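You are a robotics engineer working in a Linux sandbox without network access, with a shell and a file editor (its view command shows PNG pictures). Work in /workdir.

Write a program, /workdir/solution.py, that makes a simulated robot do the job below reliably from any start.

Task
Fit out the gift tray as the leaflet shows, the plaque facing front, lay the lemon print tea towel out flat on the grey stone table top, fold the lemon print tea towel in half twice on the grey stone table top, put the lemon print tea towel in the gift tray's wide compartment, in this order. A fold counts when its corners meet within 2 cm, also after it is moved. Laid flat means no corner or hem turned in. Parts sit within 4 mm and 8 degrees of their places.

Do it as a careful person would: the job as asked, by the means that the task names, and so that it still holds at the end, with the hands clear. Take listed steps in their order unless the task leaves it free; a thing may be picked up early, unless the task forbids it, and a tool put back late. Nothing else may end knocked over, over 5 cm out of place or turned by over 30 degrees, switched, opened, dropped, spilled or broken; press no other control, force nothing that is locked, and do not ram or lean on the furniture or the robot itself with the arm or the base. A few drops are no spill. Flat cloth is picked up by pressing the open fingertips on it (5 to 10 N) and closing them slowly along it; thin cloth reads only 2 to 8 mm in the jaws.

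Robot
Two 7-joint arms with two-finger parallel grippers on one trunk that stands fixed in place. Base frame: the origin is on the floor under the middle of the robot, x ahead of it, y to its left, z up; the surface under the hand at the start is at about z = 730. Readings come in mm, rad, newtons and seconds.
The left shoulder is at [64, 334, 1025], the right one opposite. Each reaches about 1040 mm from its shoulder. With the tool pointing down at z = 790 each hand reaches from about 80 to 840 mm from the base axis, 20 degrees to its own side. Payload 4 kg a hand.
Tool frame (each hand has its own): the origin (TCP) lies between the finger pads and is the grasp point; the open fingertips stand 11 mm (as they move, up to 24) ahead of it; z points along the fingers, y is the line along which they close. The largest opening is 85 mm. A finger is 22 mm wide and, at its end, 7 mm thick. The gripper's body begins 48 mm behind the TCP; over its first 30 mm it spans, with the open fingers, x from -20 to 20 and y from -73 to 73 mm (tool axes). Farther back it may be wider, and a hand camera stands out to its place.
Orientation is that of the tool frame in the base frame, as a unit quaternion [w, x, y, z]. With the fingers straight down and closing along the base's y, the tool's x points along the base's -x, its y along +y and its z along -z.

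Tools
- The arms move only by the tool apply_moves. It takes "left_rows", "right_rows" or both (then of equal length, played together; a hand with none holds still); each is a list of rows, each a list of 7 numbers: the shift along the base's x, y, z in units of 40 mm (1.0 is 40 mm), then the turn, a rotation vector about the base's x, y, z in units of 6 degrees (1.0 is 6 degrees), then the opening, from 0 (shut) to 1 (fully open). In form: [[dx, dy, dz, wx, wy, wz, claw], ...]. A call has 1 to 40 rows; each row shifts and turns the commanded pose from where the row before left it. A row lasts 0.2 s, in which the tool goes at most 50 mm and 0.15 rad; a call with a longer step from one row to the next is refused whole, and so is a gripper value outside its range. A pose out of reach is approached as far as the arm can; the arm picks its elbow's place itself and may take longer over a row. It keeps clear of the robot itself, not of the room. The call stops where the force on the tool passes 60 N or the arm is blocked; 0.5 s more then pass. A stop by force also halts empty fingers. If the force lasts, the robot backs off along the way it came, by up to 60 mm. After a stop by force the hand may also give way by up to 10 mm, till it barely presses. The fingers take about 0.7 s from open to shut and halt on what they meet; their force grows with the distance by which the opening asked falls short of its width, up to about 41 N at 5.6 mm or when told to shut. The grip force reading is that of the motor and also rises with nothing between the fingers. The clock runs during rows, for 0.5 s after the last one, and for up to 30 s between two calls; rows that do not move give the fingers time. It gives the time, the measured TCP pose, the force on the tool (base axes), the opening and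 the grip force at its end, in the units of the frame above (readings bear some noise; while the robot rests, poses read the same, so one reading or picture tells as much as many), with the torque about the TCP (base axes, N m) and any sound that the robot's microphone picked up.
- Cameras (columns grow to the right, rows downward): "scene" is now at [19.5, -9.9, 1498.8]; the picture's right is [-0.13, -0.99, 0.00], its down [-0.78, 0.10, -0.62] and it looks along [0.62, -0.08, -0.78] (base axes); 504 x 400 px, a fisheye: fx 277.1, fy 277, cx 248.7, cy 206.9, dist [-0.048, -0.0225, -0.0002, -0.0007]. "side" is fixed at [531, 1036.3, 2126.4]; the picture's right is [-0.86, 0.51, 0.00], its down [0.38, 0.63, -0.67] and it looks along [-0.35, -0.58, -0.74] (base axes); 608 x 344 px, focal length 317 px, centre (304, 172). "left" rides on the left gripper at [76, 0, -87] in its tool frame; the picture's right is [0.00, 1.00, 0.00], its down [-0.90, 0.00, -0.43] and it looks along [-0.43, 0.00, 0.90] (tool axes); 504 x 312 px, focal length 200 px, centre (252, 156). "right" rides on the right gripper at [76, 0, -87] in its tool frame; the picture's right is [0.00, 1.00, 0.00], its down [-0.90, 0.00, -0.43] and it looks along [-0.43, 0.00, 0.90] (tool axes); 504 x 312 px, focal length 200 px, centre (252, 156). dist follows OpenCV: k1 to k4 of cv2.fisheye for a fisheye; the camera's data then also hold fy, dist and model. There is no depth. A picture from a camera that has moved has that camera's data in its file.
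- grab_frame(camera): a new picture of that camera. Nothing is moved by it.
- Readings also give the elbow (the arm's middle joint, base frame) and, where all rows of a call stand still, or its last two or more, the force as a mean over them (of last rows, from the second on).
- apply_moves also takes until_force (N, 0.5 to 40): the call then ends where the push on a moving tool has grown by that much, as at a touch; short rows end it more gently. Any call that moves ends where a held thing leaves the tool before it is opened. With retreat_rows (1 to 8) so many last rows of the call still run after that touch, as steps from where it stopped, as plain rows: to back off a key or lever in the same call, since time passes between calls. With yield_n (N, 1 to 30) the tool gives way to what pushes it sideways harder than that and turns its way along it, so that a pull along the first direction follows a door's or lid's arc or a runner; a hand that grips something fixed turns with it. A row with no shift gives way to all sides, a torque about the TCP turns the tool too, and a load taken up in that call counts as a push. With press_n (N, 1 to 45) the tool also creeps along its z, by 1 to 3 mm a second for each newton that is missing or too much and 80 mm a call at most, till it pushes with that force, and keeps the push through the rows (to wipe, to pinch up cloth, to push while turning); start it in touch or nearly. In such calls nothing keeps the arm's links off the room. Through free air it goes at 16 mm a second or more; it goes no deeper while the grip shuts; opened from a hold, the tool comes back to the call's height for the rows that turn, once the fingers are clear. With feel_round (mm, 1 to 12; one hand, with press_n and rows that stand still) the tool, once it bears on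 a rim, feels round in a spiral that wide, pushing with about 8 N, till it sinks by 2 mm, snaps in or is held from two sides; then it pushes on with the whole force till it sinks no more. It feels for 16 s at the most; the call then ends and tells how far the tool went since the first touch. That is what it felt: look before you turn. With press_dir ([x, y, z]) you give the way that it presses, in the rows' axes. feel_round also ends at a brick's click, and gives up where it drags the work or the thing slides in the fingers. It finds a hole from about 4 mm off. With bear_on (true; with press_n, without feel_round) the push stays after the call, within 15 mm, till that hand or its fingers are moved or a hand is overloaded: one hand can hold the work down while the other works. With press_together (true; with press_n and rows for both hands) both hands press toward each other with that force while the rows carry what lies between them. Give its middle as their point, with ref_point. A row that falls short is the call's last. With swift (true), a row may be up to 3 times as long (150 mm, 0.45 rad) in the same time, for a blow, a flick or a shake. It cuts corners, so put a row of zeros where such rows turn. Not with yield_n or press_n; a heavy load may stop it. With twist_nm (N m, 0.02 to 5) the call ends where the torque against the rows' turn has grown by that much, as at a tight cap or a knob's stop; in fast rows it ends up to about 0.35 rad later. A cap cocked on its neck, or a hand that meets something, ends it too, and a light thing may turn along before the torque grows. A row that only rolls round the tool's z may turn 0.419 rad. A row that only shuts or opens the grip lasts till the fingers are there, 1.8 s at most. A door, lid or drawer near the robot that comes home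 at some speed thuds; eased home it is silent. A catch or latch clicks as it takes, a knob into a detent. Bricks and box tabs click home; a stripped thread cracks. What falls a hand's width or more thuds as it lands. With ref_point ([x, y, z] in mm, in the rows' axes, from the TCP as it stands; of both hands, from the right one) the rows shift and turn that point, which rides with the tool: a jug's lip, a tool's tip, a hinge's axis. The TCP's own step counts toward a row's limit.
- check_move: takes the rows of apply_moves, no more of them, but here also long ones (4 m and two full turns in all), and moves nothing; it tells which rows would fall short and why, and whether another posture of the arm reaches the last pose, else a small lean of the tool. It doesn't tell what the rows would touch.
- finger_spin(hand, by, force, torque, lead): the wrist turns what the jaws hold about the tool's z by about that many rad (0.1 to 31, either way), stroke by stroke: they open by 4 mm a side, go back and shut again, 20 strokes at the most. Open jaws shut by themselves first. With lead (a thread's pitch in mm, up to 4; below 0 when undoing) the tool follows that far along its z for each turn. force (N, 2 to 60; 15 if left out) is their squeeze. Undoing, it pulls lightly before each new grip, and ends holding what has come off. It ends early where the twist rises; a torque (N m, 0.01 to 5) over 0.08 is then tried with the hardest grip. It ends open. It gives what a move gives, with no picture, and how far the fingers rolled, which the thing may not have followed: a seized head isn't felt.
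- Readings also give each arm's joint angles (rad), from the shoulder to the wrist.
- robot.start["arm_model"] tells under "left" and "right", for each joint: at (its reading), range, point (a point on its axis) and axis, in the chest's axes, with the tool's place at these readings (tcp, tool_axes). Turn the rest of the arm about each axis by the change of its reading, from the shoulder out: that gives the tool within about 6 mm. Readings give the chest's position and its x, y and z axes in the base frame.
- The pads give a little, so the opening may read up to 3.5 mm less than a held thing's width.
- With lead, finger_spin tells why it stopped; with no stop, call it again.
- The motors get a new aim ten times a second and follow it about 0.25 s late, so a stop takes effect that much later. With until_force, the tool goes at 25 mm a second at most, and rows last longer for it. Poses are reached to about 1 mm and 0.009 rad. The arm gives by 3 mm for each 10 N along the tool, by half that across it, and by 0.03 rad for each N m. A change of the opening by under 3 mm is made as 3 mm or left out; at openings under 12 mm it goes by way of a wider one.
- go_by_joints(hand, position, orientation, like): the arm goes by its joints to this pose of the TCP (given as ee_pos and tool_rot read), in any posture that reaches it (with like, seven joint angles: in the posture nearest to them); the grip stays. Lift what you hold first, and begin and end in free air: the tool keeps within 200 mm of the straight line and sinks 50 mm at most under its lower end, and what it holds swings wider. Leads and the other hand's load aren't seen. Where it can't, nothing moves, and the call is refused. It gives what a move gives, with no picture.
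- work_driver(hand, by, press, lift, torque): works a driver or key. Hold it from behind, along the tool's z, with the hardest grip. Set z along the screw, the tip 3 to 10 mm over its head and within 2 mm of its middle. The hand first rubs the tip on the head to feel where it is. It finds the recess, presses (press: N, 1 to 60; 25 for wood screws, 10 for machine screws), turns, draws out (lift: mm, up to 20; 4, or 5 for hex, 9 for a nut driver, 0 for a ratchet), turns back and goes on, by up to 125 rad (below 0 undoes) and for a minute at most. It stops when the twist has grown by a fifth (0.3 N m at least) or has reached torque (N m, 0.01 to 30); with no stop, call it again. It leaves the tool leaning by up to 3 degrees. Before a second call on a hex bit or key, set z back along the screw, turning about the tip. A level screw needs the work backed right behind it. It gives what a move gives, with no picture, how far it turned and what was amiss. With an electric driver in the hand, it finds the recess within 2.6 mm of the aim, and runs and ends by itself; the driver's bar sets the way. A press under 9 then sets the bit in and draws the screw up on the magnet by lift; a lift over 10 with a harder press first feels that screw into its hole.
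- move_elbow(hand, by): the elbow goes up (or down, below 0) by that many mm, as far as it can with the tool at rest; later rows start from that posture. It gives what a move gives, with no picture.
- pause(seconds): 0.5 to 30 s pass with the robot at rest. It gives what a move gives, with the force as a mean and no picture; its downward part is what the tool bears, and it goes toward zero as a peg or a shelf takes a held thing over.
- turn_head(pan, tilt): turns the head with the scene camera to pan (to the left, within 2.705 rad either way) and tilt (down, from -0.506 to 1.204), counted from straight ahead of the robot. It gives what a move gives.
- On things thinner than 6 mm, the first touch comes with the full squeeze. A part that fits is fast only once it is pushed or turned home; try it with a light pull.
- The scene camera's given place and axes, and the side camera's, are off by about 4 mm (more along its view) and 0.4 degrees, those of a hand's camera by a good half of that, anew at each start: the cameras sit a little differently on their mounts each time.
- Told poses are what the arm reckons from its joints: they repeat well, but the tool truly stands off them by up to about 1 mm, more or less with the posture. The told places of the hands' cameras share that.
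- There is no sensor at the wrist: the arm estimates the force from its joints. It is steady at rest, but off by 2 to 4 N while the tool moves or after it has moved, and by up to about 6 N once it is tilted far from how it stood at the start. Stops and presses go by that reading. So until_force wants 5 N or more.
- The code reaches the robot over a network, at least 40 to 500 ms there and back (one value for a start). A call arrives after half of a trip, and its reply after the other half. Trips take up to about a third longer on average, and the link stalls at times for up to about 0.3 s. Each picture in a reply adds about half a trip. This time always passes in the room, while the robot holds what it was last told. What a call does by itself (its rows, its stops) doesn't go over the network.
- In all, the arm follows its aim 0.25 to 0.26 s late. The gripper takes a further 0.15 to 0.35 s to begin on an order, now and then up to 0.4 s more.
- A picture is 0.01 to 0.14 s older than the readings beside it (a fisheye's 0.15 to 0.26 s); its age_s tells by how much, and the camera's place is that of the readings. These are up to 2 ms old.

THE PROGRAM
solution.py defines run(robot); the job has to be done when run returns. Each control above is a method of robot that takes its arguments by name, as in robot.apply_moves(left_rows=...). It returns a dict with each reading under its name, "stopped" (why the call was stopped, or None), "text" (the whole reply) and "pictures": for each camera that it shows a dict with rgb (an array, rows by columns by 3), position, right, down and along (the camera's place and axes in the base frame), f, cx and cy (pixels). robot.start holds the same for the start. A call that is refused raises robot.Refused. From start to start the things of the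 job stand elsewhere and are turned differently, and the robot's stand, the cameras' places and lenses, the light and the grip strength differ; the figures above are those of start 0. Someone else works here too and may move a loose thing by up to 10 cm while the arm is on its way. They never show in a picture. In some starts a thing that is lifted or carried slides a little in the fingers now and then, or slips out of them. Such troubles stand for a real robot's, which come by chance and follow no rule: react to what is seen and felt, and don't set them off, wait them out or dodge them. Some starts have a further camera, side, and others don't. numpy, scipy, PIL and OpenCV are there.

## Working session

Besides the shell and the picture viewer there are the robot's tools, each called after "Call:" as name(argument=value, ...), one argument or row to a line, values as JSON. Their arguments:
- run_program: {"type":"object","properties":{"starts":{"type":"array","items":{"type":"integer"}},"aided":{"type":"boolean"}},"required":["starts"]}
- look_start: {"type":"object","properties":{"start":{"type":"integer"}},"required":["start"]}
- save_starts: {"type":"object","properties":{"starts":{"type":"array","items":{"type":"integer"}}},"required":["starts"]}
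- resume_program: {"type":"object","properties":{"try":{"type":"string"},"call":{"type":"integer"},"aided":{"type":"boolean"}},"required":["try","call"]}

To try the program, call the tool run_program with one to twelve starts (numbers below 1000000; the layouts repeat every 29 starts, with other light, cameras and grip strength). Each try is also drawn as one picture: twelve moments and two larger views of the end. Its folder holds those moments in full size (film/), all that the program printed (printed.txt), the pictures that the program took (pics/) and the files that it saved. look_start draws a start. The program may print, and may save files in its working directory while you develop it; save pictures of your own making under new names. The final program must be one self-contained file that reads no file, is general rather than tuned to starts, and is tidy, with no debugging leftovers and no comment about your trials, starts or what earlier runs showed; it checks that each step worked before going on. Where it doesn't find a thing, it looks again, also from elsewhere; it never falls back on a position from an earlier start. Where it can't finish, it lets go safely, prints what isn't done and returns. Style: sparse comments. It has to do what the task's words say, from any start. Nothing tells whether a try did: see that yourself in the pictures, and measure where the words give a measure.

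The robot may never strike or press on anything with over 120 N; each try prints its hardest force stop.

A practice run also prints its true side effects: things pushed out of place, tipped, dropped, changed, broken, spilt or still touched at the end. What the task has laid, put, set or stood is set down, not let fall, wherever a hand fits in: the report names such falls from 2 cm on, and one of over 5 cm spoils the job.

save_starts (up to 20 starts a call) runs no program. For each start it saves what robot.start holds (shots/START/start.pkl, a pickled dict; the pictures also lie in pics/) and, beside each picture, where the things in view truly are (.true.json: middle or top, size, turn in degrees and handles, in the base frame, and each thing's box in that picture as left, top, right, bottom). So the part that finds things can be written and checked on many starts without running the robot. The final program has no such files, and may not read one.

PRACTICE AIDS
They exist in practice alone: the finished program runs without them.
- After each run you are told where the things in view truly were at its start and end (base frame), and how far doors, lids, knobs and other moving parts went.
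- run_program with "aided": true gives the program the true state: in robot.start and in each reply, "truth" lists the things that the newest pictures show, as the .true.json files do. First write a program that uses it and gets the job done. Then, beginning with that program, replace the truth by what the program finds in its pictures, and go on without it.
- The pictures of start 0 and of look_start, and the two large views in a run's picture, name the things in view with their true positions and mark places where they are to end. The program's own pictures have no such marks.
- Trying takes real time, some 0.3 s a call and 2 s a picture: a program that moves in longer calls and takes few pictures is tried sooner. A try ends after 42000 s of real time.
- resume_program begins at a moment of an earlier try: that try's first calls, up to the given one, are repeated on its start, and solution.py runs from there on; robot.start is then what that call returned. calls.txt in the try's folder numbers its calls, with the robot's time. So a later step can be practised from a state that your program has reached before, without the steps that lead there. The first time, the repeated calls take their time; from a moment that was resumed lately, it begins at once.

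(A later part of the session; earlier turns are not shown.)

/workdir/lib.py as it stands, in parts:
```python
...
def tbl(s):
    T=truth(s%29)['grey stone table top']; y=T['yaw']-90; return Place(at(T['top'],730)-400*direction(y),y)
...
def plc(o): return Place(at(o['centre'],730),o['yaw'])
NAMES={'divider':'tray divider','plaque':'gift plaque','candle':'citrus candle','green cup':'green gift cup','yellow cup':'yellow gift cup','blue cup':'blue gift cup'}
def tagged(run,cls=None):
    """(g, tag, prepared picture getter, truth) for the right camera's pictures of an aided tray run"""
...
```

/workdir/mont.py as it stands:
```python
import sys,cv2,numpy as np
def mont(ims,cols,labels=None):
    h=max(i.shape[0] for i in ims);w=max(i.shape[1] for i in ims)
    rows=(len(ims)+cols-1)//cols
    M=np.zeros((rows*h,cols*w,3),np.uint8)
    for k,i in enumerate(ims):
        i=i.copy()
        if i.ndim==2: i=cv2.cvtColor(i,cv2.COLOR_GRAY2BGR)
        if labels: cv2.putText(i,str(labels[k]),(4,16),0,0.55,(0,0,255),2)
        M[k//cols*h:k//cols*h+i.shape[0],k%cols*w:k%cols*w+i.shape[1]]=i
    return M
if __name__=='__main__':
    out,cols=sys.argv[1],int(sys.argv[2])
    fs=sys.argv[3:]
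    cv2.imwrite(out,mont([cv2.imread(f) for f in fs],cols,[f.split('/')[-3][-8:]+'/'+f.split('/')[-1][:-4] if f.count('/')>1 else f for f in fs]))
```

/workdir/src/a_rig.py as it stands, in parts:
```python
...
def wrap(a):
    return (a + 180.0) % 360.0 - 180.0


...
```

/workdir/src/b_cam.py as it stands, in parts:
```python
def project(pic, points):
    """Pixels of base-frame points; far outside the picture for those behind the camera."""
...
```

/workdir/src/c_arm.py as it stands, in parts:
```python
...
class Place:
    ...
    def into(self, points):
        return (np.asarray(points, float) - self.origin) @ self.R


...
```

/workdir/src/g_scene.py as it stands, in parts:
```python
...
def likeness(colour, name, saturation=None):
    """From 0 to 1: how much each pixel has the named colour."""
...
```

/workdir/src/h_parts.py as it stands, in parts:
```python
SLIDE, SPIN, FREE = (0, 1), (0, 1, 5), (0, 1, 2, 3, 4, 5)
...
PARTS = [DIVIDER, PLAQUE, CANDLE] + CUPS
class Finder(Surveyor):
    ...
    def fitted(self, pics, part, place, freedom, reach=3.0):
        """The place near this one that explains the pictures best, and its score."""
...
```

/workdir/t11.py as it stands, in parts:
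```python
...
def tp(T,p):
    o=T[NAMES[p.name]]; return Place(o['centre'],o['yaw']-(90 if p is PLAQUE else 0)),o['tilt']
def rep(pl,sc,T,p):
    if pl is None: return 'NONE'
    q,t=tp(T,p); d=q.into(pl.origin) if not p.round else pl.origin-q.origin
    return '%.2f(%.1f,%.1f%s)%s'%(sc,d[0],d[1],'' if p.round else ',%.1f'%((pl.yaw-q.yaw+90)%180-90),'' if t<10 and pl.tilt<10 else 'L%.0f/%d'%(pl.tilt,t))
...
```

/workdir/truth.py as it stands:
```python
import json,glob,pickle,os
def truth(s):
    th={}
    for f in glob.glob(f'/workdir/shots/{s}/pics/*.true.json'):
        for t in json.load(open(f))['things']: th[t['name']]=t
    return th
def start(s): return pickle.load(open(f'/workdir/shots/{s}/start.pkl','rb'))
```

```bash
cd /workdir && cat src/u_towel.py; cat lib.py t11.py ed.py
```

```text
TIP = 23.0
PINCH = 46.0
SKEW = 26.0
DOWN = [0, 0, -1]
SIDE = {"left": 1, "right": -1}


def other(h):
    return HANDS[h == "left"]


def aside(tip, neighbour):
    """The lean that takes a hand away from the other one where they work close together."""
    line = at(neighbour - tip, 0)
    return np.cross(unit(line), UP) * np.radians(np.clip((230 - norm(line)) / 6, 0, 20))


def farthest(way):
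    return lambda cloth: cloth.nook(cloth.outline @ way)


class Hold:
    """A way to pinch the towel at a tip: the inner finger stays, the outer one draws the tip toward it."""

    def __init__(self, nook, way, cost, pose, yaw, point, opening):
        self.nook, self.cost, self.pose, self.yaw, self.opening = nook, cost, pose, yaw, opening
        closing = direction(yaw + 90)
        self.slide = opening / 2 * np.clip(2 * closing @ nook.inward, -1, 1)
        self.grasp = point + self.slide * closing
        self.inset = (self.grasp - nook.tip) @ way
        self.quarter = -90 if closing @ nook.inward > 0 else 90


class Clother(Seer):
    """Pinches, carries and lays down cloth."""

    bed = None
    opening, smooth, unslide = PINCH, 4, 1

    def choose_bed(self):
        """The strip of table where the spread towel has most room, also to be drawn along, and both hands reach it."""
        a, b = np.meshgrid(np.arange(-260, 261, 10.0), np.linspace(-LONG / 2, LONG / 2, 13), indexing="ij")
        best = (-np.inf,)
        for yaw in self.table.yaw + np.arange(-24, 25, 4):
            for v in np.arange(-120, 121, 8.0):
                place = Place(self.table.out([240, v, 0]), yaw)
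                room = self.room(place.out(np.stack([a, b, 0 * a + 2], -1))).min(1)
                worst = ndimage.minimum_filter1d(room, int(SHORT / 10) + 3, mode="constant", cval=-99)
                k = int(np.argmax(np.minimum(worst, 25) - abs(a[:, 0]) / 40))
                free = ndimage.label(room > min(worst[k], 8) - 4)[0]
                first, last = np.clip(a[free == free[k], 0][[0, -1]], -240, 215)
                far = place.out([last, LONG / 2, 0]) - self.arm["left"].shoulder
                score = min(worst[k], 22) + (last - first) / 7 - abs(yaw - self.table.yaw) / 10 - abs(v) / 100
                score -= max(norm(far[:2]) - 780, 0) ** 2 / 3000
                best = max(best, (score, Place(place.out([(first + last) / 2, 0, 0]), yaw), (last - first) / 2), key=lambda o: o[0])
        self.bed, self.run_out = best[1:]

    def wait(self, h):
        """Holds a hand up beside the bed, over the table."""
        spot = self.table.out([300, 330 if h == "left" else -300, 300])
        self.travel(h, *self.holding(h, spot, self.arm[h].azimuth(spot)), self.floor() + 200, JAW)

    def cloth_seen(self, h, target, distance, yaws, whole=True):
        """Looks at the towel from above; from further places too if the whole is wanted and some is not clear."""
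        sheet = Sheet(self.table, (-40, -440), (620, 440), 1.5)
        allowed = (self.room(sheet.points + 2 * UP) > 0) | (self.table.into(sheet.points)[..., 0] < 1)
        pics, cloth = [], None
        for attempt in range(4):
            pics.append(unburnt(self.look(h, target, distance, yaws)))
            try:
                cloth = Cloth(sheet, *sheet.draw(pics, 3), allowed)
            except Trouble:
                target = self.bed.out([0, 220 * (-1) ** attempt, 0])
                continue
            rim = near(cloth.mask, 4) & (cloth.depth < 6)
            hidden = rim & (~cloth.seen | (sheet.glare(cloth.colour) > 1.17) & (attempt == 0))
            if hidden.sum() < 25 or not whole:
                break
            target = self.table.into(sheet.points[blobs(hidden)[0]].mean(0))
            target = self.table.out(np.clip(target, [130, -220, 0], [450, 160, 0]))
        if cloth is None:
            raise Trouble("the towel is not found")
        return cloth

    def survey(self, target=None, distance=440.0):
        self.wait("left")
        return self.cloth_seen("right", self.bed.origin if target is None else target, distance, self.bed.yaw + np.array([0, -15, 15]))

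    def holding(self, h, tip, yaw, lean=(0, 0, 0), level=False):
        """The pose with the fingertips at a point; level keeps both tips equally high."""
        R = joined(yaw, lean)
        p, R = self.arm[h].eased(tip, R, TIP, R[:, 1] if level else None, 50 if level else 76)
        if not level and tip[2] < self.floor() + 12:
            even = self.holding(h, tip, yaw, R[:, 1] * (R[:, 1] @ lean), True)
            if self.arm[h].strain(*even) < 0.8 and even[1][2, 0] > -0.5:
                return even
        low = p[2] + TIP * R[2, 2] - 11 * abs(R[2, 0]) - 7 * abs(R[2, 1]) - self.floor()
        return p + max(0, -low) * UP, R

    def tip(self, h):
        p, R = self.aim[h]
        return p + TIP * R[:, 2]

    def yaw(self, h):
        return split(self.aim[h][1])[0]

    def pinch_cost(self, h, tip, yaw, opening=PINCH, lean=(0, 0, 0)):
        p, R = self.holding(h, at(tip, self.floor()), yaw, lean, True)
        if R[2, 0] < -0.5:
            return np.inf, (p, R)
        return self.cost(h, p, R, opening, room=15) + 3 * (1 + R[2, 2]), (p, R)

    def pinch(self, h, pose, opening=PINCH, slide=0.0, force=7.0):
        """Pinches the cloth under this pose, sliding along the jaws' line; gives the thickness between the jaws."""
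        p, R = pose
        self.travel(h, p + 28 * UP, R, self.floor() + 130, opening)
        self.touch(h, p - 14 * UP)
        p, shift = at(p, self.aim[h][0][2]), -slide * R[:, 1]
        rows = [(p + min(1.3 * t, 1) * shift, R, (1 - t) * opening / JAW) for t in np.linspace(0, 1, 6)]
        self.play({h: rows + rows[-1:] * 2}, press_n=force, press_dir=DOWN)
        return self.width(h)

    def let_go(self, hands, opening=PINCH, slides=None):
        """Opens at the table and lifts clear; with slides, it strokes the pinched ridges out as it opens."""
        even = [h for h in hands if slides and self.smooth and abs(self.aim[h][1][2, 1]) < 0.05]
        if even:
            rows = {h: [(self.aim[h][0] + slid * self.unslide * slides[h] * self.aim[h][1][:, 1], self.aim[h][1], t * opening / JAW)
                        for t, slid in zip((0, 0, 0, 0.33, 0.67, 1, 1, 1), (0, 0, 0, 0, 0.2, 0.5, 0.8, 1))] for h in even}
            self.play(rows, press_n=self.smooth, press_dir=DOWN)
        if len(even) < len(hands):
            self.grip([h for h in hands if h not in even], opening, rows=2)
        self.move({h: [(self.aim[h][0] + rise * UP, None) for rise in (15, 90)] for h in hands}, step=25)

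    def posed(self, ways):
        if len(ways) == 1:
            return {h: [self.holding(h, *stop) for stop in way] for h, way in ways.items()}
        return {h: [self.holding(h, tip, yaw, aside(tip, far)) for (tip, yaw), (far, _) in zip(ways[h], ways[other(h)])]
                for h in HANDS}

    def carry(self, ways, step=30.0, **options):
        """Moves fingertips that hold cloth through lists of (point, yaw)."""
        stopped = self.move(self.posed(ways), step=step, **options)
        if stopped and "left the tool" in stopped or min(self.width(h) for h in ways) < 0.4:
            raise Slipped("the towel slips out of the fingers")
        if stopped and not options:
            raise Trouble("the arms do not get through with the towel: " + stopped)
        return stopped

    def way_cost(self, ways):
        poses = self.posed(ways)
        cost = max(self.cost(h, p, R, 10, room=15) + 1 + R[2, 2] for h in ways for p, R in poses[h])
        if len(ways) > 1 and cost < np.inf:
            gap = min(self.apart(dict(zip(ways, pair))) for pair in zip(*poses.values()))
            cost += np.inf if gap < 25 else max(0, 1 - gap / 60)
        return cost

    def swing(self, h, p, yaw, q, wanted):
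        """The turn from one yaw at p toward another at q that the wrist can make."""
        here, there = self.arm[h].azimuth(p), self.arm[h].azimuth(q)
        return np.clip(wrap(wanted - there), -140, 140) - wrap(yaw - here) + there - here

    def drape(self, start, end, hang):
        """(ahead, height) for fingertips that draw what hangs under them over the table till it lies."""
        drag = end - start - hang
        if drag < 0:
            return [(start + 5, hang + 22), (start + 55, hang - 22), (end, 60 - drag)]
        return [(start + 5, hang + 22), (start + 0.8 * drag + 8, hang - 22), (end - 0.5 * hang, 0.48 * hang),
                (end - 40, 32), (end - 12, 14), (end, 5)]

    def put_down(self):
        """Sets down on the bed whatever cloth a hand still holds."""
        for h in HANDS:
            self.aim[h] = self.pose(h)
        holding = [h for h in HANDS if 0.4 < self.width(h) < 20]
        for h in HANDS:
            if h not in holding:
                self.wait(h)
        if holding:
            span = min(norm(self.tip("left") - self.tip("right")), 300) if len(holding) > 1 else 160
            spots = {h: self.bed.out([-30, SIDE[h] * span / 2, 30]) for h in holding}
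            self.move(self.posed({h: [(at(spot, z), self.arm[h].azimuth(spot)) for z in (max(self.tip(h)[2], spot[2] + 150), spot[2])]
                                  for h, spot in spots.items()}), step=30)
            self.let_go(holding)


class Spreader(Clother):
    """Spreads the towel."""

    def holds(self, h, cloth, nook, way, opening=None, margin=2.0):
        """The ways for a hand to pinch at a tip, the best first; the jaws close between this hem's way and the diagonal."""
        opening, found = opening or self.opening, []
        inward = np.sign(np.cross(way, nook.inward)[2])
        for off in (0, -13, 13, -26, 26, 45, 64, -45, -64, 90):
            closing = heading(way) + inward * (SKEW + off)
            point = cloth.room_for(nook, direction(closing), opening, margin)
            for yaw in (closing + 90, closing - 90) if point is not None else ():
                cost, pose = self.pinch_cost(h, point, yaw, opening)
                hold = Hold(nook, way, cost + abs(off) / 30 + norm(point - nook.tip) / 40, pose, yaw, point, opening)
                first = wrap(yaw - self.arm[h].azimuth(point))
                hold.cost += (first / 140) ** 4 + 1.5 * (hold.quarter * SIDE[h] < 0)
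                found.append(hold)
        return sorted((hold for hold in found if hold.cost < np.inf), key=lambda hold: hold.cost)

    def take(self, h, hold, force=7.0):
        """Pinches; where the jaws hold too little it lets go again. Tells whether they hold."""
        if self.pinch(h, hold.pose, hold.opening, hold.slide, force) >= 1.5:
            return True
        self.let_go([h], hold.opening)
        return False

    def take_seen(self, h, target, choose, distance=320.0, yaws=None):
        """Looks, chooses a tip and pinches it, while the other hand may hold the towel."""
        misses = 0
        for attempt in range(4):
            self.solids["arm"] = [spheres(*self.arm[other(h)].balls(*self.pose(other(h)), 10))]
            try:
                cloth = self.cloth_seen(h, target, distance, yaws, whole=False)
                nook = choose(cloth)
                hem = max((nook.onward, nook.back), key=lambda way: way @ (self.tip(other(h)) - nook.tip))
                holds = self.holds(h, cloth, nook, hem, self.opening + 7 * misses, 2 + 3 * misses)
            finally:
                del self.solids["arm"]
            if cloth.sheet.sample(ndimage.binary_erosion(cloth.seen, iterations=8), nook.tip) > 0.5:
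                if not holds:
                    break
                if self.take(h, holds[0], 7 + 3 * (misses > 0)):
                    return holds[0]
                misses += 1
            target, distance, yaws = nook.tip + 30 * nook.inward, 320.0, None
        raise Trouble("no hold on a corner of the towel")

    def first_hold(self, cloth):
        """A corner if one shows, else a point of the outline far from the middle of the heap."""
        far = np.linalg.norm(cloth.outline - cloth.middle, axis=1)
        nooks = cloth.tips + [cloth.nook_at(k) for k in np.flatnonzero(abs(cloth.bend) < 25)[::12]]
        worths = [far[nook.index] / 60 + 2 * cloth.hemmed[nook.index] + 4 * nook.true for nook in nooks]
        found = [(hold.cost - worths[k], hold) for k in np.argsort(worths)[::-1][:6] for way in (nooks[k].onward, nooks[k].back)
                 for hold in self.holds("right", cloth, nooks[k], way, *(() if nooks[k].true else (56, 5)))[:1]]
        if not found:
            raise Trouble("no hold on the towel")
        return min(found, key=lambda o: o[0])[1]

    def trail(self, hold, height):
        """Hangs the towel from the right hand and draws it to the right; gives the way to its lowest point."""
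        a, b = self.bed.out([-60, 195, 0]), self.bed.out([50, -205, 0])
        p, yaw = self.tip("right"), hold.yaw
        swing = self.swing("right", p, yaw, b, heading(a - b) + hold.quarter)
        way = [(p, 260, 0), *[(a, 570, 0.5)] * 5, (a, 520, 0.5), (a + 0.3 * (b - a), 450, 0.6), (b, height, 1)]
        self.carry({"right": [(at(q, self.floor() + z), yaw + t * swing) for q, z, t in way]}, 36)
        return unit(a - b)

    def abreast(self, sense, span, path, holds):
        """The ways of both hands along a path over the bed, away from the robot (sense 1) or toward it."""
        ways = {}
        for h, hold in holds.items():
            points = [self.bed.out([sense * ahead, SIDE[h] * span / 2, height]) for ahead, height in path]
            wanted = self.bed.yaw - SIDE[h] * (90 + sense * SKEW) + hold.quarter
            middle = self.arm[h].azimuth(self.bed.out([0, SIDE[h] * span / 2, 0]))
            turned = [middle + wrap(wanted - middle) - self.arm[h].azimuth(p) for p in points]
            ways[h] = [(p, self.arm[h].azimuth(p) + np.clip(t, -135, 135)) for p, t in zip(points, turned)]
        return ways

    def rising(self, starts, tops):
        """The ways from the pinches up to the hang; the hands never come farther apart than at either end."""
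        ways = {}
        for h in HANDS:
            (p, yaw), (q, wanted) = starts[h], tops[h][0]
            swing = self.swing(h, p, yaw, q, wanted)
            ways[h] = [(at(p + t * (q - p), p[2] + rise * (q[2] - p[2])), yaw + t * swing)
                       for t, rise in ((0, 0.15), (0.3, 0.5), (0.65, 0.75), (0.92, 0.87), (0.98, 0.94), (1, 1))]
        return ways

    def lay(self, holds, length, hang, sense, end):
        """Lifts the towel by both holds, draws it taut between them and lays it down."""
        whole = length - sum(hold.inset for hold in holds.values())
        span, top = min(norm(at(self.tip("left") - self.tip("right"), 0)), whole), [(10 - self.run_out, hang + 50)]
        self.carry(self.rising({h: (self.tip(h), self.yaw(h)) for h in HANDS}, self.abreast(sense, span, top, holds)))
        if self.carry(self.abreast(sense, whole + 4, top * 3, holds), 10, until_force=7):
            span = norm(self.tip("left") - self.tip("right")) - 5
        else:
            span = whole + 2
        self.carry(self.abreast(sense, span, self.drape(top[0][0], end, hang), holds))

    def open_up(self, cloth):
        """From a heap. The lowest point of the hanging towel is a corner, and hung from that, the opposite one is.
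        Laid down by those two, the towel shows the others."""
        hold = self.first_hold(cloth)
        if not self.take("right", hold):
            return
        if not hold.nook.true:
            way = self.trail(hold, 170)
            self.carry({"right": [(at(self.tip("right"), self.floor() + 45), self.yaw("right"))]})
            self.let_go(["right"], 60)
            hold = self.take_seen("right", self.bed.out([-10, 30, 0]), farthest(way))
        way = self.trail(hold, 220)
        holds = {"left": self.take_seen("left", self.bed.out([-35, 90, 0]), farthest(way)), "right": hold}
        for hold in holds.values():
            hold.inset = (hold.grasp - hold.nook.tip) @ hold.nook.inward
        self.lay(holds, np.hypot(LONG, SHORT), 255, -1, self.run_out - 50)
        inset, holds["left"].inset = holds["left"].inset, 0.8 * holds["left"].inset
        holds["right"] = self.next_corner(-0.5)
        if norm(holds["right"].nook.tip - self.tip("left")) + inset < (LONG + SHORT) / 2 - 15:
            self.lay(holds, SHORT, LONG - 25, -1, self.run_out - 40)
            holds["right"] = self.next_corner(0.6)
        self.shake_out(holds, 1)

    def next_corner(self, leftward):
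        self.let_go(["right"], 60)
        choose = lambda cloth: cloth.best_tip(self.bed.into(cloth.outline) @ [1, leftward, 0])
        return self.take_seen("right", self.bed.out([30, 0, 0]), choose, 420, self.bed.yaw + np.array([0, 15, 30, 60]))

    def shake_out(self, holds, sense):
        self.lay(holds, LONG, SHORT - 25, sense, max(self.run_out - 70 - 12 * sense, SHORT / 2 - 35))
        self.let_go(HANDS, self.opening, {h: hold.slide for h, hold in holds.items()})

    def plans(self, cloth):
        """The ways to hang the towel from a long hem and lay it down anew, the best first."""
        found = []
        for side in cloth.sides():
            line = unit(side.last.tip - side.first.tip) @ self.bed.R[:, 1]
            if abs(line) < 0.6 or side.length < SHORT + 40:
                continue
            sense = int(np.sign(line))
            ends = [(side.last, side.last.back), (side.first, side.first.onward)][::sense]
            options = [self.holds(h, cloth, *end) for h, end in zip(HANDS, ends)]
            if all(options):
                holds = {h: option[0] for h, option in zip(HANDS, options)}
                cost = sum(hold.cost for hold in holds.values()) / 4 - 6 * side.corners - min(side.length, LONG) / 30
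                cost += sum(max(cloth.blunt(nook), 3) for nook, _ in ends if nook.true) / 3
                if self.apart({h: holds[h].pose for h in HANDS}) > 30:
                    found.append((cost, holds, sense))
        return sorted(found, key=lambda plan: plan[0])

    def lay_anew(self, holds, sense):
        if not self.take("right", holds["right"]):
            return
        if not self.take("left", holds["left"]):
            nook = holds["left"].nook
            nearest = lambda cloth: cloth.nook(-cloth.outline @ nook.inward - np.linalg.norm(cloth.outline - nook.tip, axis=1) / 2)
            holds["left"] = self.take_seen("left", nook.tip + 50 * nook.inward, nearest)
        self.shake_out(holds, sense)

    def spread(self, tries=12):
        for attempt in range(tries):
            cloth = self.survey()
            if cloth.lies_flat():
                return cloth
            try:
                plans = self.plans(cloth)
                if plans:
                    self.lay_anew(*plans[0][1:])
                else:
                    self.open_up(cloth)
            except Trouble:
                self.put_down()
        raise Trouble("the towel does not come to lie flat")
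import glob,json,pickle,os,sys
exec(''.join(open(f).read() for f in sorted(glob.glob('/workdir/src/[a-y]_*.py'))))
from mont import mont
from truth import truth,start
def loadpic(f):
    p=json.load(open(f[:-4]+'.json'))
    p={k:(np.array(v,float) if isinstance(v,list) else v) for k,v in p.items()}
    p['rgb']=cv2.imread(f)[...,::-1].copy()
    return p
def lastrun(k=-1): return sorted(glob.glob('/workdir/runs/*'),key=lambda f:int(os.path.basename(f).split('_')[0]))[k]
def ortho(pic,c,half,res,z):
    a=np.arange(-half,half,res)
    X,Y=np.meshgrid(c[0]-a,c[1]-a,indexing='ij')
    uv=project(pic,np.stack([X,Y,X*0+z],-1)).astype(np.float32)
    return cv2.remap(pic['rgb'],uv[...,0],uv[...,1],cv2.INTER_CUBIC)[...,::-1].copy()
def tbl(s):
    T=truth(s%29)['grey stone table top']; y=T['yaw']-90; return Place(at(T['top'],730)-400*direction(y),y)
def rpose(r,h):
    w,x,y,z=r[h+'_tool_rot']; return np.array(r[h+'_ee_pos']),Rotation.from_quat([x,y,z,w]).as_matrix()
class Still:
    def __init__(s,st): s.start=st
def replay(run,cls,s=None):
    """yields (g, camera, prepared picture, log entry) for each grab_frame of a run"""
    s=int(run.split('start')[1]) if s is None else s; g=cls(Still(start(s%29))); L=pickle.load(open(f'/workdir/runs/{run}/log.pkl','rb'))
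    fs=[f for f in sorted(glob.glob(f'/workdir/runs/{run}/pics/*.png')) if not os.path.basename(f).startswith('000')]; k=0; out=[]
    for e in L:
        g.now.update(e[2])
        if e[0]=='grab_frame':
            if k<len(fs): out.append((e[1]['camera'],fs[k],dict(g.now),e))
            k+=1
    return g,out
def prep(g,o): g.now=o[2]; return g.prepared(o[0],loadpic(o[1]))
def err(a,b): return np.r_[b.into(a.origin)[:2],wrap(a.yaw-b.yaw)].round(1).tolist() if a is not None else None
def plc(o): return Place(at(o['centre'],730),o['yaw'])
NAMES={'divider':'tray divider','plaque':'gift plaque','candle':'citrus candle','green cup':'green gift cup','yellow cup':'yellow gift cup','blue cup':'blue gift cup'}
def tagged(run,cls=None):
    """(g, tag, prepared picture getter, truth) for the right camera's pictures of an aided tray run"""
    s=int(run.split('start')[1]); g,F=replay(run,cls or Finder); g.set_table(tbl(s)); L=pickle.load(open(f'/workdir/runs/{run}/log.pkl','rb'))
    g.mount=next((e[2]['mount'] for e in L if 'mount' in e[2]),np.zeros(6)); T=dict(truth(s%29))
    for o in F:
        T.update({t['name']:t for t in o[3][2].get('truth',[])})
        if o[0]!='right': continue
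        g.set_tray(plc(T['wooden gift tray'])); g.set_board(plc(T['cup board']))
        if 'right' not in g.grey: prep(g,o)
        yield g,o[3][2].get('tag',('',)),(lambda o=o:remounted(prep(g,o),g.mount)),dict(T)
from lib import *
import time
def tp(T,p):
    o=T[NAMES[p.name]]; return Place(o['centre'],o['yaw']-(90 if p is PLAQUE else 0)),o['tilt']
def rep(pl,sc,T,p):
    if pl is None: return 'NONE'
    q,t=tp(T,p); d=q.into(pl.origin) if not p.round else pl.origin-q.origin
    return '%.2f(%.1f,%.1f%s)%s'%(sc,d[0],d[1],'' if p.round else ',%.1f'%((pl.yaw-q.yaw+90)%180-90),'' if t<10 and pl.tilt<10 else 'L%.0f/%d'%(pl.tilt,t))
if __name__=='__main__':
  for s in (1,7,10,11,12,18,21,24,27,28):
    F=list(enumerate(x[1] for x in tagged(f'014_start{s}'))); k0=min(i for i,t in F if t[0]=='near')-1; out=[]; t0=time.time(); done=set()
    for k,(g,tag,get,T) in enumerate(tagged(f'014_start{s}')):
        if k==k0: pic=get(); print(s,' '.join(rep(*g.part_in(pic,p),T,p) for p in PARTS),'%.1fs'%(time.time()-t0))
        if tag[:2] in done: continue
        done.add(tag[:2])
        if tag[0]=='face': out.append('face '+rep(*g.part_in(get(),PLAQUE),T,PLAQUE))
        if tag[0] in('near','after'):
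            p=next(p for p in PARTS if p.name==tag[1]); q,t=tp(T,p)
            if t<10 and p is not PLAQUE: out.append(tag[0][0]+p.name[0]+' '+rep(*g.fitted([get()],p,q.moved(np.array([2,-2,-(p is CANDLE),0,0,0.])),SLIDE if p.round else SPIN),T,p))
    print('    ',' '.join(out))
def sub(f,a,b):
    f='/workdir/'+f; t=open(f).read(); assert t.count(a)==1,(f,a,t.count(a)); open(f,'w').write(t.replace(a,b))
def cut(f,a,z,b):
    """replace from a up to (not including) z"""
    f='/workdir/'+f; t=open(f).read(); assert t.count(a)==1,(f,a,t.count(a)); i=t.index(a); j=t.index(z,i+len(a)) if z else len(t); open(f,'w').write(t[:i]+b+t[j:])
```

```bash
cd /workdir && ls -ld --time-style=full-iso runs/01[1-4]* | awk '{print $6,$7,$9}' | cut -c1-19,30-; for s in 1 7 10; do tail -n 2 runs/014_start$s/out.txt; done; cat runs/014_start1/printed.txt | tail -5; ls runs/014_start1; cat lt.py mont.py t8.py exp_towel.py x1.py
```

```text
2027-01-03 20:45:35 runs/011_start0
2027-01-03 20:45:35 runs/011_start10
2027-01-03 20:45:35 runs/011_start12
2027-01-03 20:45:35 runs/011_start14
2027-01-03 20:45:35 runs/011_start17
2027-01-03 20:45:35 runs/011_start19
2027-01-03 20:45:35 runs/011_start22
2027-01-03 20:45:35 runs/011_start27
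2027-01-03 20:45:38 runs/011_start3
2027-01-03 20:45:35 runs/011_start4
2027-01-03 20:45:35 runs/011_start6
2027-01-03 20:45:35 runs/011_start8
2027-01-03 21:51:24 runs/012_start0
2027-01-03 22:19:31 runs/012_start1
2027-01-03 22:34:20 runs/012_start10
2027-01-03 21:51:35 runs/012_start11
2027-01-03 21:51:49 runs/012_start12
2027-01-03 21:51:55 runs/012_start17
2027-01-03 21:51:47 runs/012_start19
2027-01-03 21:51:49 runs/012_start22
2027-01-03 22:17:38 runs/012_start27
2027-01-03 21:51:47 runs/012_start3
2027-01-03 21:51:47 runs/012_start4
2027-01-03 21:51:29 runs/012_start7
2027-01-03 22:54:09 runs/013_start14
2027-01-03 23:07:01 runs/014_start1
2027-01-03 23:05:42 runs/014_start10
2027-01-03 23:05:39 runs/014_start11
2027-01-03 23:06:30 runs/014_start12
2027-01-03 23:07:10 runs/014_start18
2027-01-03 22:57:04 runs/014_start2
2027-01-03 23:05:27 runs/014_start21
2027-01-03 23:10:48 runs/014_start24
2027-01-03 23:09:28 runs/014_start27
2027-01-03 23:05:38 runs/014_start28
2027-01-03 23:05:12 runs/014_start7
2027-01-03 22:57:48 runs/014_start9
wall True -612.4
t 324.7 real 611
    after tray [0.1, 0.3, -0.1] 0.84 result [0.7, -0.5, -0.0] 0
t 344.1 real 537
wall True -606.0
t 357.4 real 563
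calls.txt
film
film.png
log.pkl
out.txt
pics
printed.txt
solution.py
import sys,glob,re
for d in sorted(glob.glob('runs/'+sys.argv[1]+'*'),key=lambda d:int(d.split('start')[1])):
    if len(sys.argv)>2 and d.split('start')[1] not in sys.argv[2:]: continue
    t=open(d+'/out.txt').read()
    t=re.sub(r'\n +hover tray.*','',t); t=re.sub(r' t [\d.]+','',t); t=re.sub(r' w [\d.]+ c \d+','',t); t=t.replace(' [inf]','')
    t=re.sub(r"\n  ! \d+ \['stopped in row \d+ \(right hand\): it sank.*",'',t); t=re.sub(r"\['stopped in row \d+ \(right hand\): (.{1,40}).*",r'\1',t)
    t=re.sub(r'\n +',' | ',t).replace(', ',',').replace('after tray','tray')
    out=[]
    for l in t.split('\n'):
        m=re.search(r'result \[(.*?)\] 0$',l); m2=re.search(r'\| tray \[(.*?)\]',l)
        if m and max(abs(float(x)) for x in (m[1]+','+m2[1]).split(','))<2 and 'felt' not in l and '!' not in l: l=l.split(' cost')[0]+' ok'
        if not out or l[:60]!=out[-1][:60]: out.append(l[:260])
    print('==',d[5:]); print('\n'.join(out).replace('ok\n','ok; '))
import sys,cv2,numpy as np
def mont(ims,cols,labels=None):
    h=max(i.shape[0] for i in ims);w=max(i.shape[1] for i in ims)
    rows=(len(ims)+cols-1)//cols
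    M=np.zeros((rows*h,cols*w,3),np.uint8)
    for k,i in enumerate(ims):
        i=i.copy()
        if i.ndim==2: i=cv2.cvtColor(i,cv2.COLOR_GRAY2BGR)
        if labels: cv2.putText(i,str(labels[k]),(4,16),0,0.55,(0,0,255),2)
        M[k//cols*h:k//cols*h+i.shape[0],k%cols*w:k%cols*w+i.shape[1]]=i
    return M
if __name__=='__main__':
    out,cols=sys.argv[1],int(sys.argv[2])
    fs=sys.argv[3:]
    cv2.imwrite(out,mont([cv2.imread(f) for f in fs],cols,[f.split('/')[-3][-8:]+'/'+f.split('/')[-1][:-4] if f.count('/')>1 else f for f in fs]))
from lib import *
import time
LF=pickle.load(open('leaflets.pkl','rb'))
PITCHES=np.arange(-80,81,10); AHEAD=10
NAMES={'divider':'tray divider','plaque':'gift plaque','candle':'citrus candle','green cup':'green gift cup','yellow cup':'yellow gift cup','blue cup':'blue gift cup'}
def world(s,cls=Surveyor):
    g=cls(Still(start(s))); T=truth(s); g.set_table(tbl(s)); g.set_tray(plc(T['wooden gift tray'])); g.set_board(plc(T['cup board']))
    g.solids['leaflet']=[easel(plc(LF[s]) if s in LF else g.table.inner([600,-290,0],-90),(-215,-104,-50),(215,96,270),26)]
    g.solids['top']=[box(g.table,(0,-600,-40),(800,1200,0))]
    P={}
    for p in PARTS:
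        o=T[NAMES[p.name]]; P[p.name]=Place(o['centre'],o['yaw']-(90 if p is PLAQUE else 0),o['tilt'] if o['tilt']>10 else 0); g.solids[p.name]=[p.solid(P[p.name])]
    return g,P
def holds(g,h,part,place,sides):
    out=np.full((len(PITCHES),len(sides)),np.inf)
    for i,pt in enumerate(PITCHES):
        for j,sd in enumerate(sides):
            R=place.R@tool(sd,pt)
            if R[2,2]>-.55: continue
            p=place.out(part.grip)-AHEAD*R[:,2]
            if g.arm[h].strain(p,R)>=1: continue
            gap=g.clearance(h,p,R,part.across(sd)+10,[k for k in g.solids if k not in('room','leaflet')])
            out[i,j]=g.cost(h,p,R,part.across(sd)+10,(part.name,),(0,60),4)+(pt/90)**2+3*max(0,1-gap/15)**2
    return out
if __name__=='__main__':
  for s in range(29):
    g,P=world(s); txt=[]
    for p in PARTS:
        seat=g.tray.inner(p.seat,p.seat_yaw); sides=range(0,360,15 if p.round else 90)
        if P[p.name].tilt: txt.append('lying')
        else:
            a,b=holds(g,'right',p,P[p.name],sides),holds(g,'right',p,seat,sides)
            if p.round: c=a.min(1)+b.min(1); txt.append('%.1f@%d'%(c.min(),PITCHES[c.argmin()]))
            elif p is DIVIDER: c=a[:,1::2].min(1)+b[:,1::2].min(1); txt.append('%.1f@%d'%(c.min(),PITCHES[c.argmin()]))
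            else:
                c=a+b; f=lambda c:'%.1f@%d'%(c.min(),PITCHES[c.min(1).argmin()])
                txt.append('[thick %s (%s %s) wide %s (%s %s)]'%(f(c[:,1::2]),f(a[:,1::2]),f(b[:,1::2]),f(c[:,::2]),f(a[:,::2]),f(b[:,::2])))
        g.solids[p.name]=[p.solid(seat)]
    print(s,' '.join(txt))
def tw(g): return thing(g,'towel')
def cor(g): return np.array(tw(g)['own_corners'])
T0=time.time()
def say(g,m):
    P('%s c=%d t=%.0f r=%.0f'%(m,len(LOG),g.now['time'],time.time()-T0),(g.table.into(cor(g))).round().astype(int).tolist(),tw(g)['lies_open'],g.width('left'),g.width('right'))
def show_cloth(c,extra=()):
    im=np.clip(c.colour*150,0,255).astype(np.uint8)[...,::-1].copy(); im[~c.seen]//=3
    ix=lambda p:tuple(int(v) for v in np.round(c.sheet.index(p)[::-1]))
    for p,h in zip(c.outline,c.hemmed):
        if not h: cv2.circle(im,ix(p),1,(255,0,255),-1)
    for n in c.tips: cv2.circle(im,ix(n.tip),7,(0,0,255) if n.true else (255,255,255),2)
    for p in extra: cv2.drawMarker(im,ix(np.array(p)),(0,0,0),cv2.MARKER_TILTED_CROSS,9,1)
    return im
def calls():
    return len(LOG)
class Dev(Folder):
    n=0; im=None
    def save(s):
        cv2.imwrite('cloth_%02d.png'%s.n,s.im[::-1,::-1])
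    def cloth_seen(s,*a,**k):
        c=super().cloth_seen(*a,**k); s.n+=1; s.last=c; s.im=show_cloth(c,cor(s)); s.save()
        q=c.corners; say(s,'S%d%s a=%.2f n=%d'%(s.n,a[0][0],c.area/LONG/SHORT,len(q))+(' %s %s hem=%.2f'%([round(norm(a.tip-b.tip)) for a,b in zip(q,q[1:]+q[:1])],[round(c.blunt(k)) for k in q],c.hemmed.mean()) if len(q)==4 else ''))
        return c
    def pinch(s,h,pose,*a,**k):
        if s.im is not None:
            tip=pose[0]+TIP*pose[1][:,2]; ix=lambda p:tuple(int(v) for v in np.round(s.last.sheet.index(p)[::-1]))
            o=(a[0] if a else PINCH)/2+3
            for e in (o,-o): cv2.line(s.im,ix(tip+e*pose[1][:,1]-11*unit(at(pose[1][:,0],0))),ix(tip+e*pose[1][:,1]+11*unit(at(pose[1][:,0],0))),(255,0,0) if h=='left' else (0,0,0),3)
            s.save()
        w=super().pinch(h,pose,*a,**k); P('   pinch',h,w,'lean %.0f'%np.degrees(norm(split(pose[1])[1])),'z %.0f'%(s.pos(h)[2]+TIP*s.rot(h)[2,2]),'c=%d'%calls()); return w
    def carry(s,ways,*a,**k):
        r=None
        try: r=super().carry(ways,*a,**k); return r
        except Trouble as e: P('   carry failed',e); raise
        finally: P('   carried',[s.width(h) for h in ways],'span %.0f'%norm(s.tip('left')-s.tip('right')) if len(ways)>1 else '','taut' if r else '')
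    def shake_out(s,holds,sense):
        P('   shake',{1:'away',-1:'toward'}[sense],[int(holds[h].nook.true) for h in HANDS]); super().shake_out(holds,sense)
    def put_down(s):
        import traceback; P('   put_down',traceback.format_exc().split('\n')[-2][11:]); super().put_down()
def truth_solids(g):
    for n,k,top in (('wooden gift tray','tray',36),('cup board','board',20 if 'LEAF' in globals() else 55),('gift tray leaflet','leaflet',265)):
        o=thing(g,n)
        if k=='board' and o is None: continue
        if o is None and 'LEAF' in globals(): o=LEAF.get(getattr(g.robot,'s',-1))
        if o is None: g.solids.setdefault(k,[box(g.table,(500,-590,0),(780,-60,265))]); continue
        sz=np.array(o['size']); pl=Place(at(o['centre'],730),o['yaw'])
        if k=='tray': g.tray=pl
        g.solids[k]=[box(pl,(-sz[0]/2,-sz[1]/2,-50),(sz[0]/2,sz[1]/2,top))]
        if k=='leaflet': g.solids[k]=[easel(pl,(-210,-96,-50),(210,96,265),26)]
def setup(robot,cls=Dev):
    g=cls(robot); g.reply=robot.start
    T=thing(g,'table'); yaw=T['yaw']-90
    g.table=Place(at(T['top'],730)-390*direction(yaw),yaw)
    g.solids['room']=[box(g.table,(-2000,-1500,-800),(2000,-590,2000))]
    g.key=abs(int(T['top'][1])); truth_solids(g)
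    return g
def gaps(g):
    c=cor(g); return sorted(round(norm(c[i]-c[j])) for i in range(4) for j in range(i))
class X(Dev):
    snap=False
    def carry(s,ways,*a,**k):
        if not s.snap: return super().carry(ways,*a,**k)
        w=next(iter(ways.values())); n=max(i for i in range(1,len(w)) if norm(w[i][0]-w[i-1][0])<.01)
        s.gaze(np.mean([x[n][0] for x in ways.values()],0)-100*UP)
        super().carry({h:x[:n-2] for h,x in ways.items()},*a,**k); s.frame('scene'); say(s,'HANG')
        r=super().carry({h:x[n:] for h,x in ways.items()},*a,**k); s.frame('scene'); say(s,'LAID'); return r
    def gaze(s,p):
        d=p-[20,0,1499]; s.call('turn_head',pan=float(np.arctan2(d[1],d[0])),tilt=float(np.arctan2(-d[2],norm(d[:2]))))
    def plans(s,cloth):
        if s.now['time']>350: raise TimeoutError
        return super().plans(cloth)
@guarded
def run(robot):
    g=setup(robot,X)
    g.unslide=g.key%2; g.opening=(46,52)[g.key//2%2]
    g.park('left'); g.park('right'); g.gaze(g.table.out([300,0,0])); g.frame('scene'); truth_solids(g)
    try:
        g.look('right',g.tray.origin+30*UP,360); g.look('right',g.tray.out([98,0,30]),190)
        g.look('right',at(thing(g,'cup board')['centre'],750),340)
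    except Trouble as e: P(e)
    g.choose_bed(); P('key',g.key,'unslide',g.unslide,g.opening,'bed',g.table.into(g.bed.origin)[:2].round().tolist(),round(g.bed.yaw-g.table.yaw),g.run_out)
    try: cloth=g.spread(9); P('FLAT')
    except TimeoutError:
        cloth=g.last; P('NOT FLAT')
        if cloth.area<.85*LONG*SHORT: return
        f,z=cloth.box(); cloth.corners=[Nook(0,f.out([a*z[0]/2,b*z[1]/2,0]),UP,UP,True) for a in (1,-1) for b in (1,-1)]
    g.snap=True
    for k in range(2):
        if g.first_fold(cloth): break
    cloth=g.survey(); P('FOLD1',cloth.box()[1].round(),gaps(g))
    op,f=((60,9),(76,9),(60,18))[g.key%3]
    for k in range(2):
        lay=g.second_fold(cloth,op,f)
        if lay: break
    cloth=g.survey(lay.out([-90,0,0]),300); P('FOLD2',op,f,cloth.box()[1].round(),gaps(g))
    op,f=((56,9),(56,18))[g.key//3%2]
    for k in range(2):
        if g.put_in_tray(cloth,lay,op,f): break
    g.look('right',g.tray.origin,330); say(g,'END'); P('TRAY',op,f,gaps(g))
```

View /workdir/start0/pics/000_scene.png

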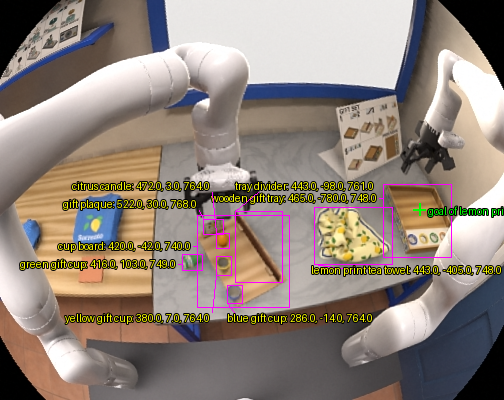

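```bash
cd /workdir && cat > t12.py <<'E'
from lib import *
for s in range(29):
    T=truth(s); b=plc(T['cup board']); t=tbl(s); tr=plc(T['wooden gift tray'])
    txt=['%d B%s/%d T%s/%d'%(s,t.into(b.origin)[:2].round().astype(int).tolist(),wrap(b.yaw-t.yaw),t.into(tr.origin)[:2].round().astype(int).tolist(),wrap(tr.yaw-t.yaw))]
    for p in PARTS[2:]:
        o=T[NAMES[p.name]]; txt.append('%s%s%s'%(p.name[0],b.into(o['centre'])[:2].round().astype(int).tolist(),'L' if o['tilt']>10 else ''))
    print(' '.join(txt).replace(', ',','),'ty',int(t.origin[1]))
print(T[NAMES['candle']]); print(truth(0)[NAMES['green cup']])
E
python3 t12.py; python3 t11.py 2>&1 | grep -v '^    '
```

```text
0 B[191,324]/-69 T[223,-415]/172 c[-22,65] g[-136,51]L y[-60,-19] b[-76,-114] ty -368
1 B[219,311]/-74 T[250,-415]/163 c[-70,-46] g[-24,-126] y[-73,81] b[13,37] ty -88
2 B[185,328]/-84 T[233,-395]/-131 c[-68,-124] g[-5,-116] y[-132,62]L b[-57,-7] ty -358
3 B[188,344]/-90 T[183,-416]/-96 c[-44,76] g[-58,-74] y[-20,4] b[18,-83] ty -208
4 B[181,346]/-90 T[185,-410]/-83 c[-24,65] g[18,-19] y[-55,2] b[15,-91] ty -421
5 B[181,334]/-111 T[241,-383]/-101 c[11,54] g[-66,-69] y[-55,2] b[11,-123] ty -309
6 B[192,344]/-92 T[246,-392]/-78 c[17,69] g[-82,-70] y[-53,18] b[-5,-109] ty -107
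7 B[180,334]/-80 T[243,-434]/-2 c[22,75] g[-134,-109]L y[-125,20]L b[14,-50] ty -276
8 B[182,356]/-89 T[230,-420]/-87 c[-32,60] g[-74,-67] y[-55,3] b[-5,-52] ty -76
9 B[195,311]/-83 T[223,-416]/-166 c[-19,72] g[-133,43]L y[-77,-41] b[19,-48] ty -65
10 B[207,319]/-85 T[248,-430]/177 c[-84,48] g[-45,-84] y[-135,-14]L b[1,-2] ty -55
11 B[220,373]/-79 T[240,-393]/-89 c[-8,-129] g[-76,-60] y[-85,-164] b[10,-20] ty -463
12 B[191,345]/-90 T[220,-397]/-75 c[-117,79]L g[-14,-128] y[-61,-28] b[16,67] ty -334
13 B[178,351]/-80 T[235,-393]/-97 c[6,44] g[-69,-68] y[-81,12] b[1,-88] ty -56
14 B[203,363]/-89 T[189,-404]/-84 c[-32,85] g[-66,-85] y[-55,3] b[5,-89] ty -227
15 B[203,316]/-106 T[211,-397]/-100 c[1,-75] g[-131,-31]L y[-125,-146]L b[8,-3] ty -319
16 B[215,352]/-68 T[282,-418]/171 c[4,35] g[-37,-136] y[-55,3] b[-16,-65] ty -237
17 B[190,336]/-91 T[230,-420]/-86 c[-4,58] g[-10,-133] y[-135,-63]L b[-2,-31] ty -267
18 B[192,346]/-90 T[282,-407]/-86 c[-123,120]L g[2,52] y[-80,31] b[-124,-128]L ty -140
19 B[184,366]/-80 T[220,-392]/-101 c[-58,62] g[-120,-51]L y[0,77] b[16,-23] ty -401
20 B[230,331]/-72 T[195,-407]/-86 c[-73,83] g[-1,-127] y[-72,-38] b[-4,-52] ty -298
21 B[191,332]/-93 T[237,-408]/-10 c[2,44] g[-130,-133]L y[-55,3] b[-9,-83] ty -47
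22 B[184,346]/-89 T[222,-416]/-93 c[-26,68] g[-77,-38] y[13,-112] b[-4,-52] ty -390
23 B[190,334]/-94 T[306,-423]/-86 c[12,-112] g[-68,-129] y[-68,32] b[-5,-52] ty -79
24 B[190,345]/-90 T[167,-403]/-93 c[-5,-137] g[-77,-90] y[-133,-13]L b[-128,71]L ty -405
25 B[171,331]/-83 T[238,-387]/-88 c[-5,58] g[-20,-114] y[-122,9]L b[1,-9] ty -383
26 B[184,367]/-74 T[233,-394]/-85 c[-47,64] g[13,-112] y[-74,-45] b[1,-24] ty -428
27 B[190,338]/-96 T[245,-426]/-91 c[-6,68] g[-3,-136] y[-127,-32]L b[1,-63] ty -107
28 B[188,344]/-90 T[260,-386]/-103 c[19,72] g[-126,-68]L y[-80,55] b[-5,-52] ty -34
{'name': 'citrus candle', 'centre': [479.0, 282.0, 764.0], 'size': [39.0, 39.0, 53.0], 'yaw': -4.0, 'tilt': 0, 'foot_top_z': [738.0, 791.0], 'box': [206, 59, 235, 90]}
{'name': 'green gift cup', 'centre': [416.0, 103.0, 749.0], 'size': [41.0, 40.0, 52.0], 'yaw': -119.0, 'tilt': 79, 'foot_top_z': [720.0, 778.0], 'box': [297, 111, 329, 136]}
1 0.95(0.3,1.2,0.3) 0.32(217.9,359.9,88.7) 0.91(0.7,-1.0) 0.77(-0.7,0.3) 0.83(1.4,-1.6) 0.90(0.4,-0.8) 1.1s
7 0.94(-0.8,1.8,-0.3) 0.64(4.7,-0.8,-0.5) 0.20(-45.3,-50.0) 0.97(-1.1,0.1)L79/79 0.93(-1.1,0.4)L79/79 0.36(59.4,-359.3)L79/0 1.1s
10 0.84(-0.6,5.0,-0.3) 0.39(168.2,252.7,59.4) 0.97(1.3,0.6) 0.77(1.3,1.5) 0.97(1.1,1.6)L79/79 0.89(1.6,1.3) 1.1s
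11 0.91(0.5,0.9,-0.4) 0.35(310.5,410.0,-64.3) 0.95(1.1,-0.2) 0.86(-0.4,-0.7) 0.61(63.8,-506.6)L79/0 0.92(0.0,-0.6) 1.0s
12 0.96(2.0,2.7,-0.1) 0.67(2.7,2.0,1.3) 0.76(1.0,-2.2)L90/94 0.88(1.3,-1.6) 0.56(115.9,57.8)L79/0 0.91(1.6,-1.2) 1.1s
18 0.88(92.0,-214.7,-89.4)L90/0 0.68(5.5,0.2,-0.6) 0.99(-1.9,0.2)L90/84 0.42(-64.3,-230.0)L79/0 0.45(-120.5,-483.7)L79/0 0.96(-1.6,-0.2)L79/79 1.1s
21 0.93(-0.8,1.9,0.6) 0.63(3.6,-1.7,0.0) 0.96(1.3,1.1) 0.97(0.7,1.3)L79/79 0.90(1.2,1.1) 0.24(2.0,2.0)L79/0 1.1s
24 0.94(111.0,-192.6,-90.0) 0.44(238.4,327.7,-71.6) 0.90(1.5,0.7) 0.81(0.3,-1.1) 0.94(-0.1,-0.9)L79/79 0.97(-0.2,-0.7)L79/79 1.1s
27 0.97(102.6,-197.4,-83.4)L90/0 0.36(8.8,0.7,15.3) 0.97(-0.0,0.1) 0.38(161.6,-342.2)L79/0 0.95(0.1,-1.2)L79/78 0.61(-133.4,-407.6)L79/0 1.0s
28 0.95(-0.0,0.1,0.3) 0.64(5.8,1.2,-0.2) 0.31(-38.3,-51.8)L90/0 0.98(-0.4,0.2)L79/78 0.85(-0.7,-0.2) 0.56(-149.4,-313.0)L79/0 1.0s
```

```bash
cd /workdir && cat > t13.py <<'E'
from t11 import *
ims=[]
for s,names in ((12,['yellow cup']),(18,['green cup','yellow cup']),(27,['green cup','blue cup']),(7,['blue cup','candle']),(28,['candle','blue cup']),(21,['blue cup'])):
    F=list(enumerate(x[1] for x in tagged(f'014_start{s}'))); k0=min(i for i,t in F if t[0]=='near')-1
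    for k,(g,tag,get,T) in enumerate(tagged(f'014_start{s}')):
        if k==k0:
            pic=get()
            for n in names:
                p=next(p for p in PARTS if p.name==n); q,t=tp(T,p); u,v=project(pic,q.origin).astype(int); v=max(v,30)
                a=pic['rgb'][v-30:v+30,u-30:u+30,::-1]; b=(p.likeness(pic)[v-30:v+30,u-30:u+30,None]*[255,255,255]).astype(np.uint8)
                ims.append(cv2.resize(np.hstack([a,b]),None,fx=3,fy=3,interpolation=cv2.INTER_NEAREST)); print(s,n,rep(*g.fitted([pic],p,q,SLIDE),T,p))
cv2.imwrite('/tmp/a.png',mont(ims,3))
E
python3 t13.py
```

```text
12 yellow cup 0.79(1.8,-1.8)
18 green cup 0.82(-1.3,0.4)
18 yellow cup 0.86(-1.5,-1.3)
27 green cup 0.57(1.0,-1.1)
27 blue cup 0.20(0.7,-0.8)
7 blue cup 0.79(-0.4,0.8)
7 candle 0.89(-1.2,0.0)
28 candle 0.94(-0.4,-0.3)
28 blue cup 0.89(-0.6,-0.5)
21 blue cup 0.77(2.0,1.3)
```

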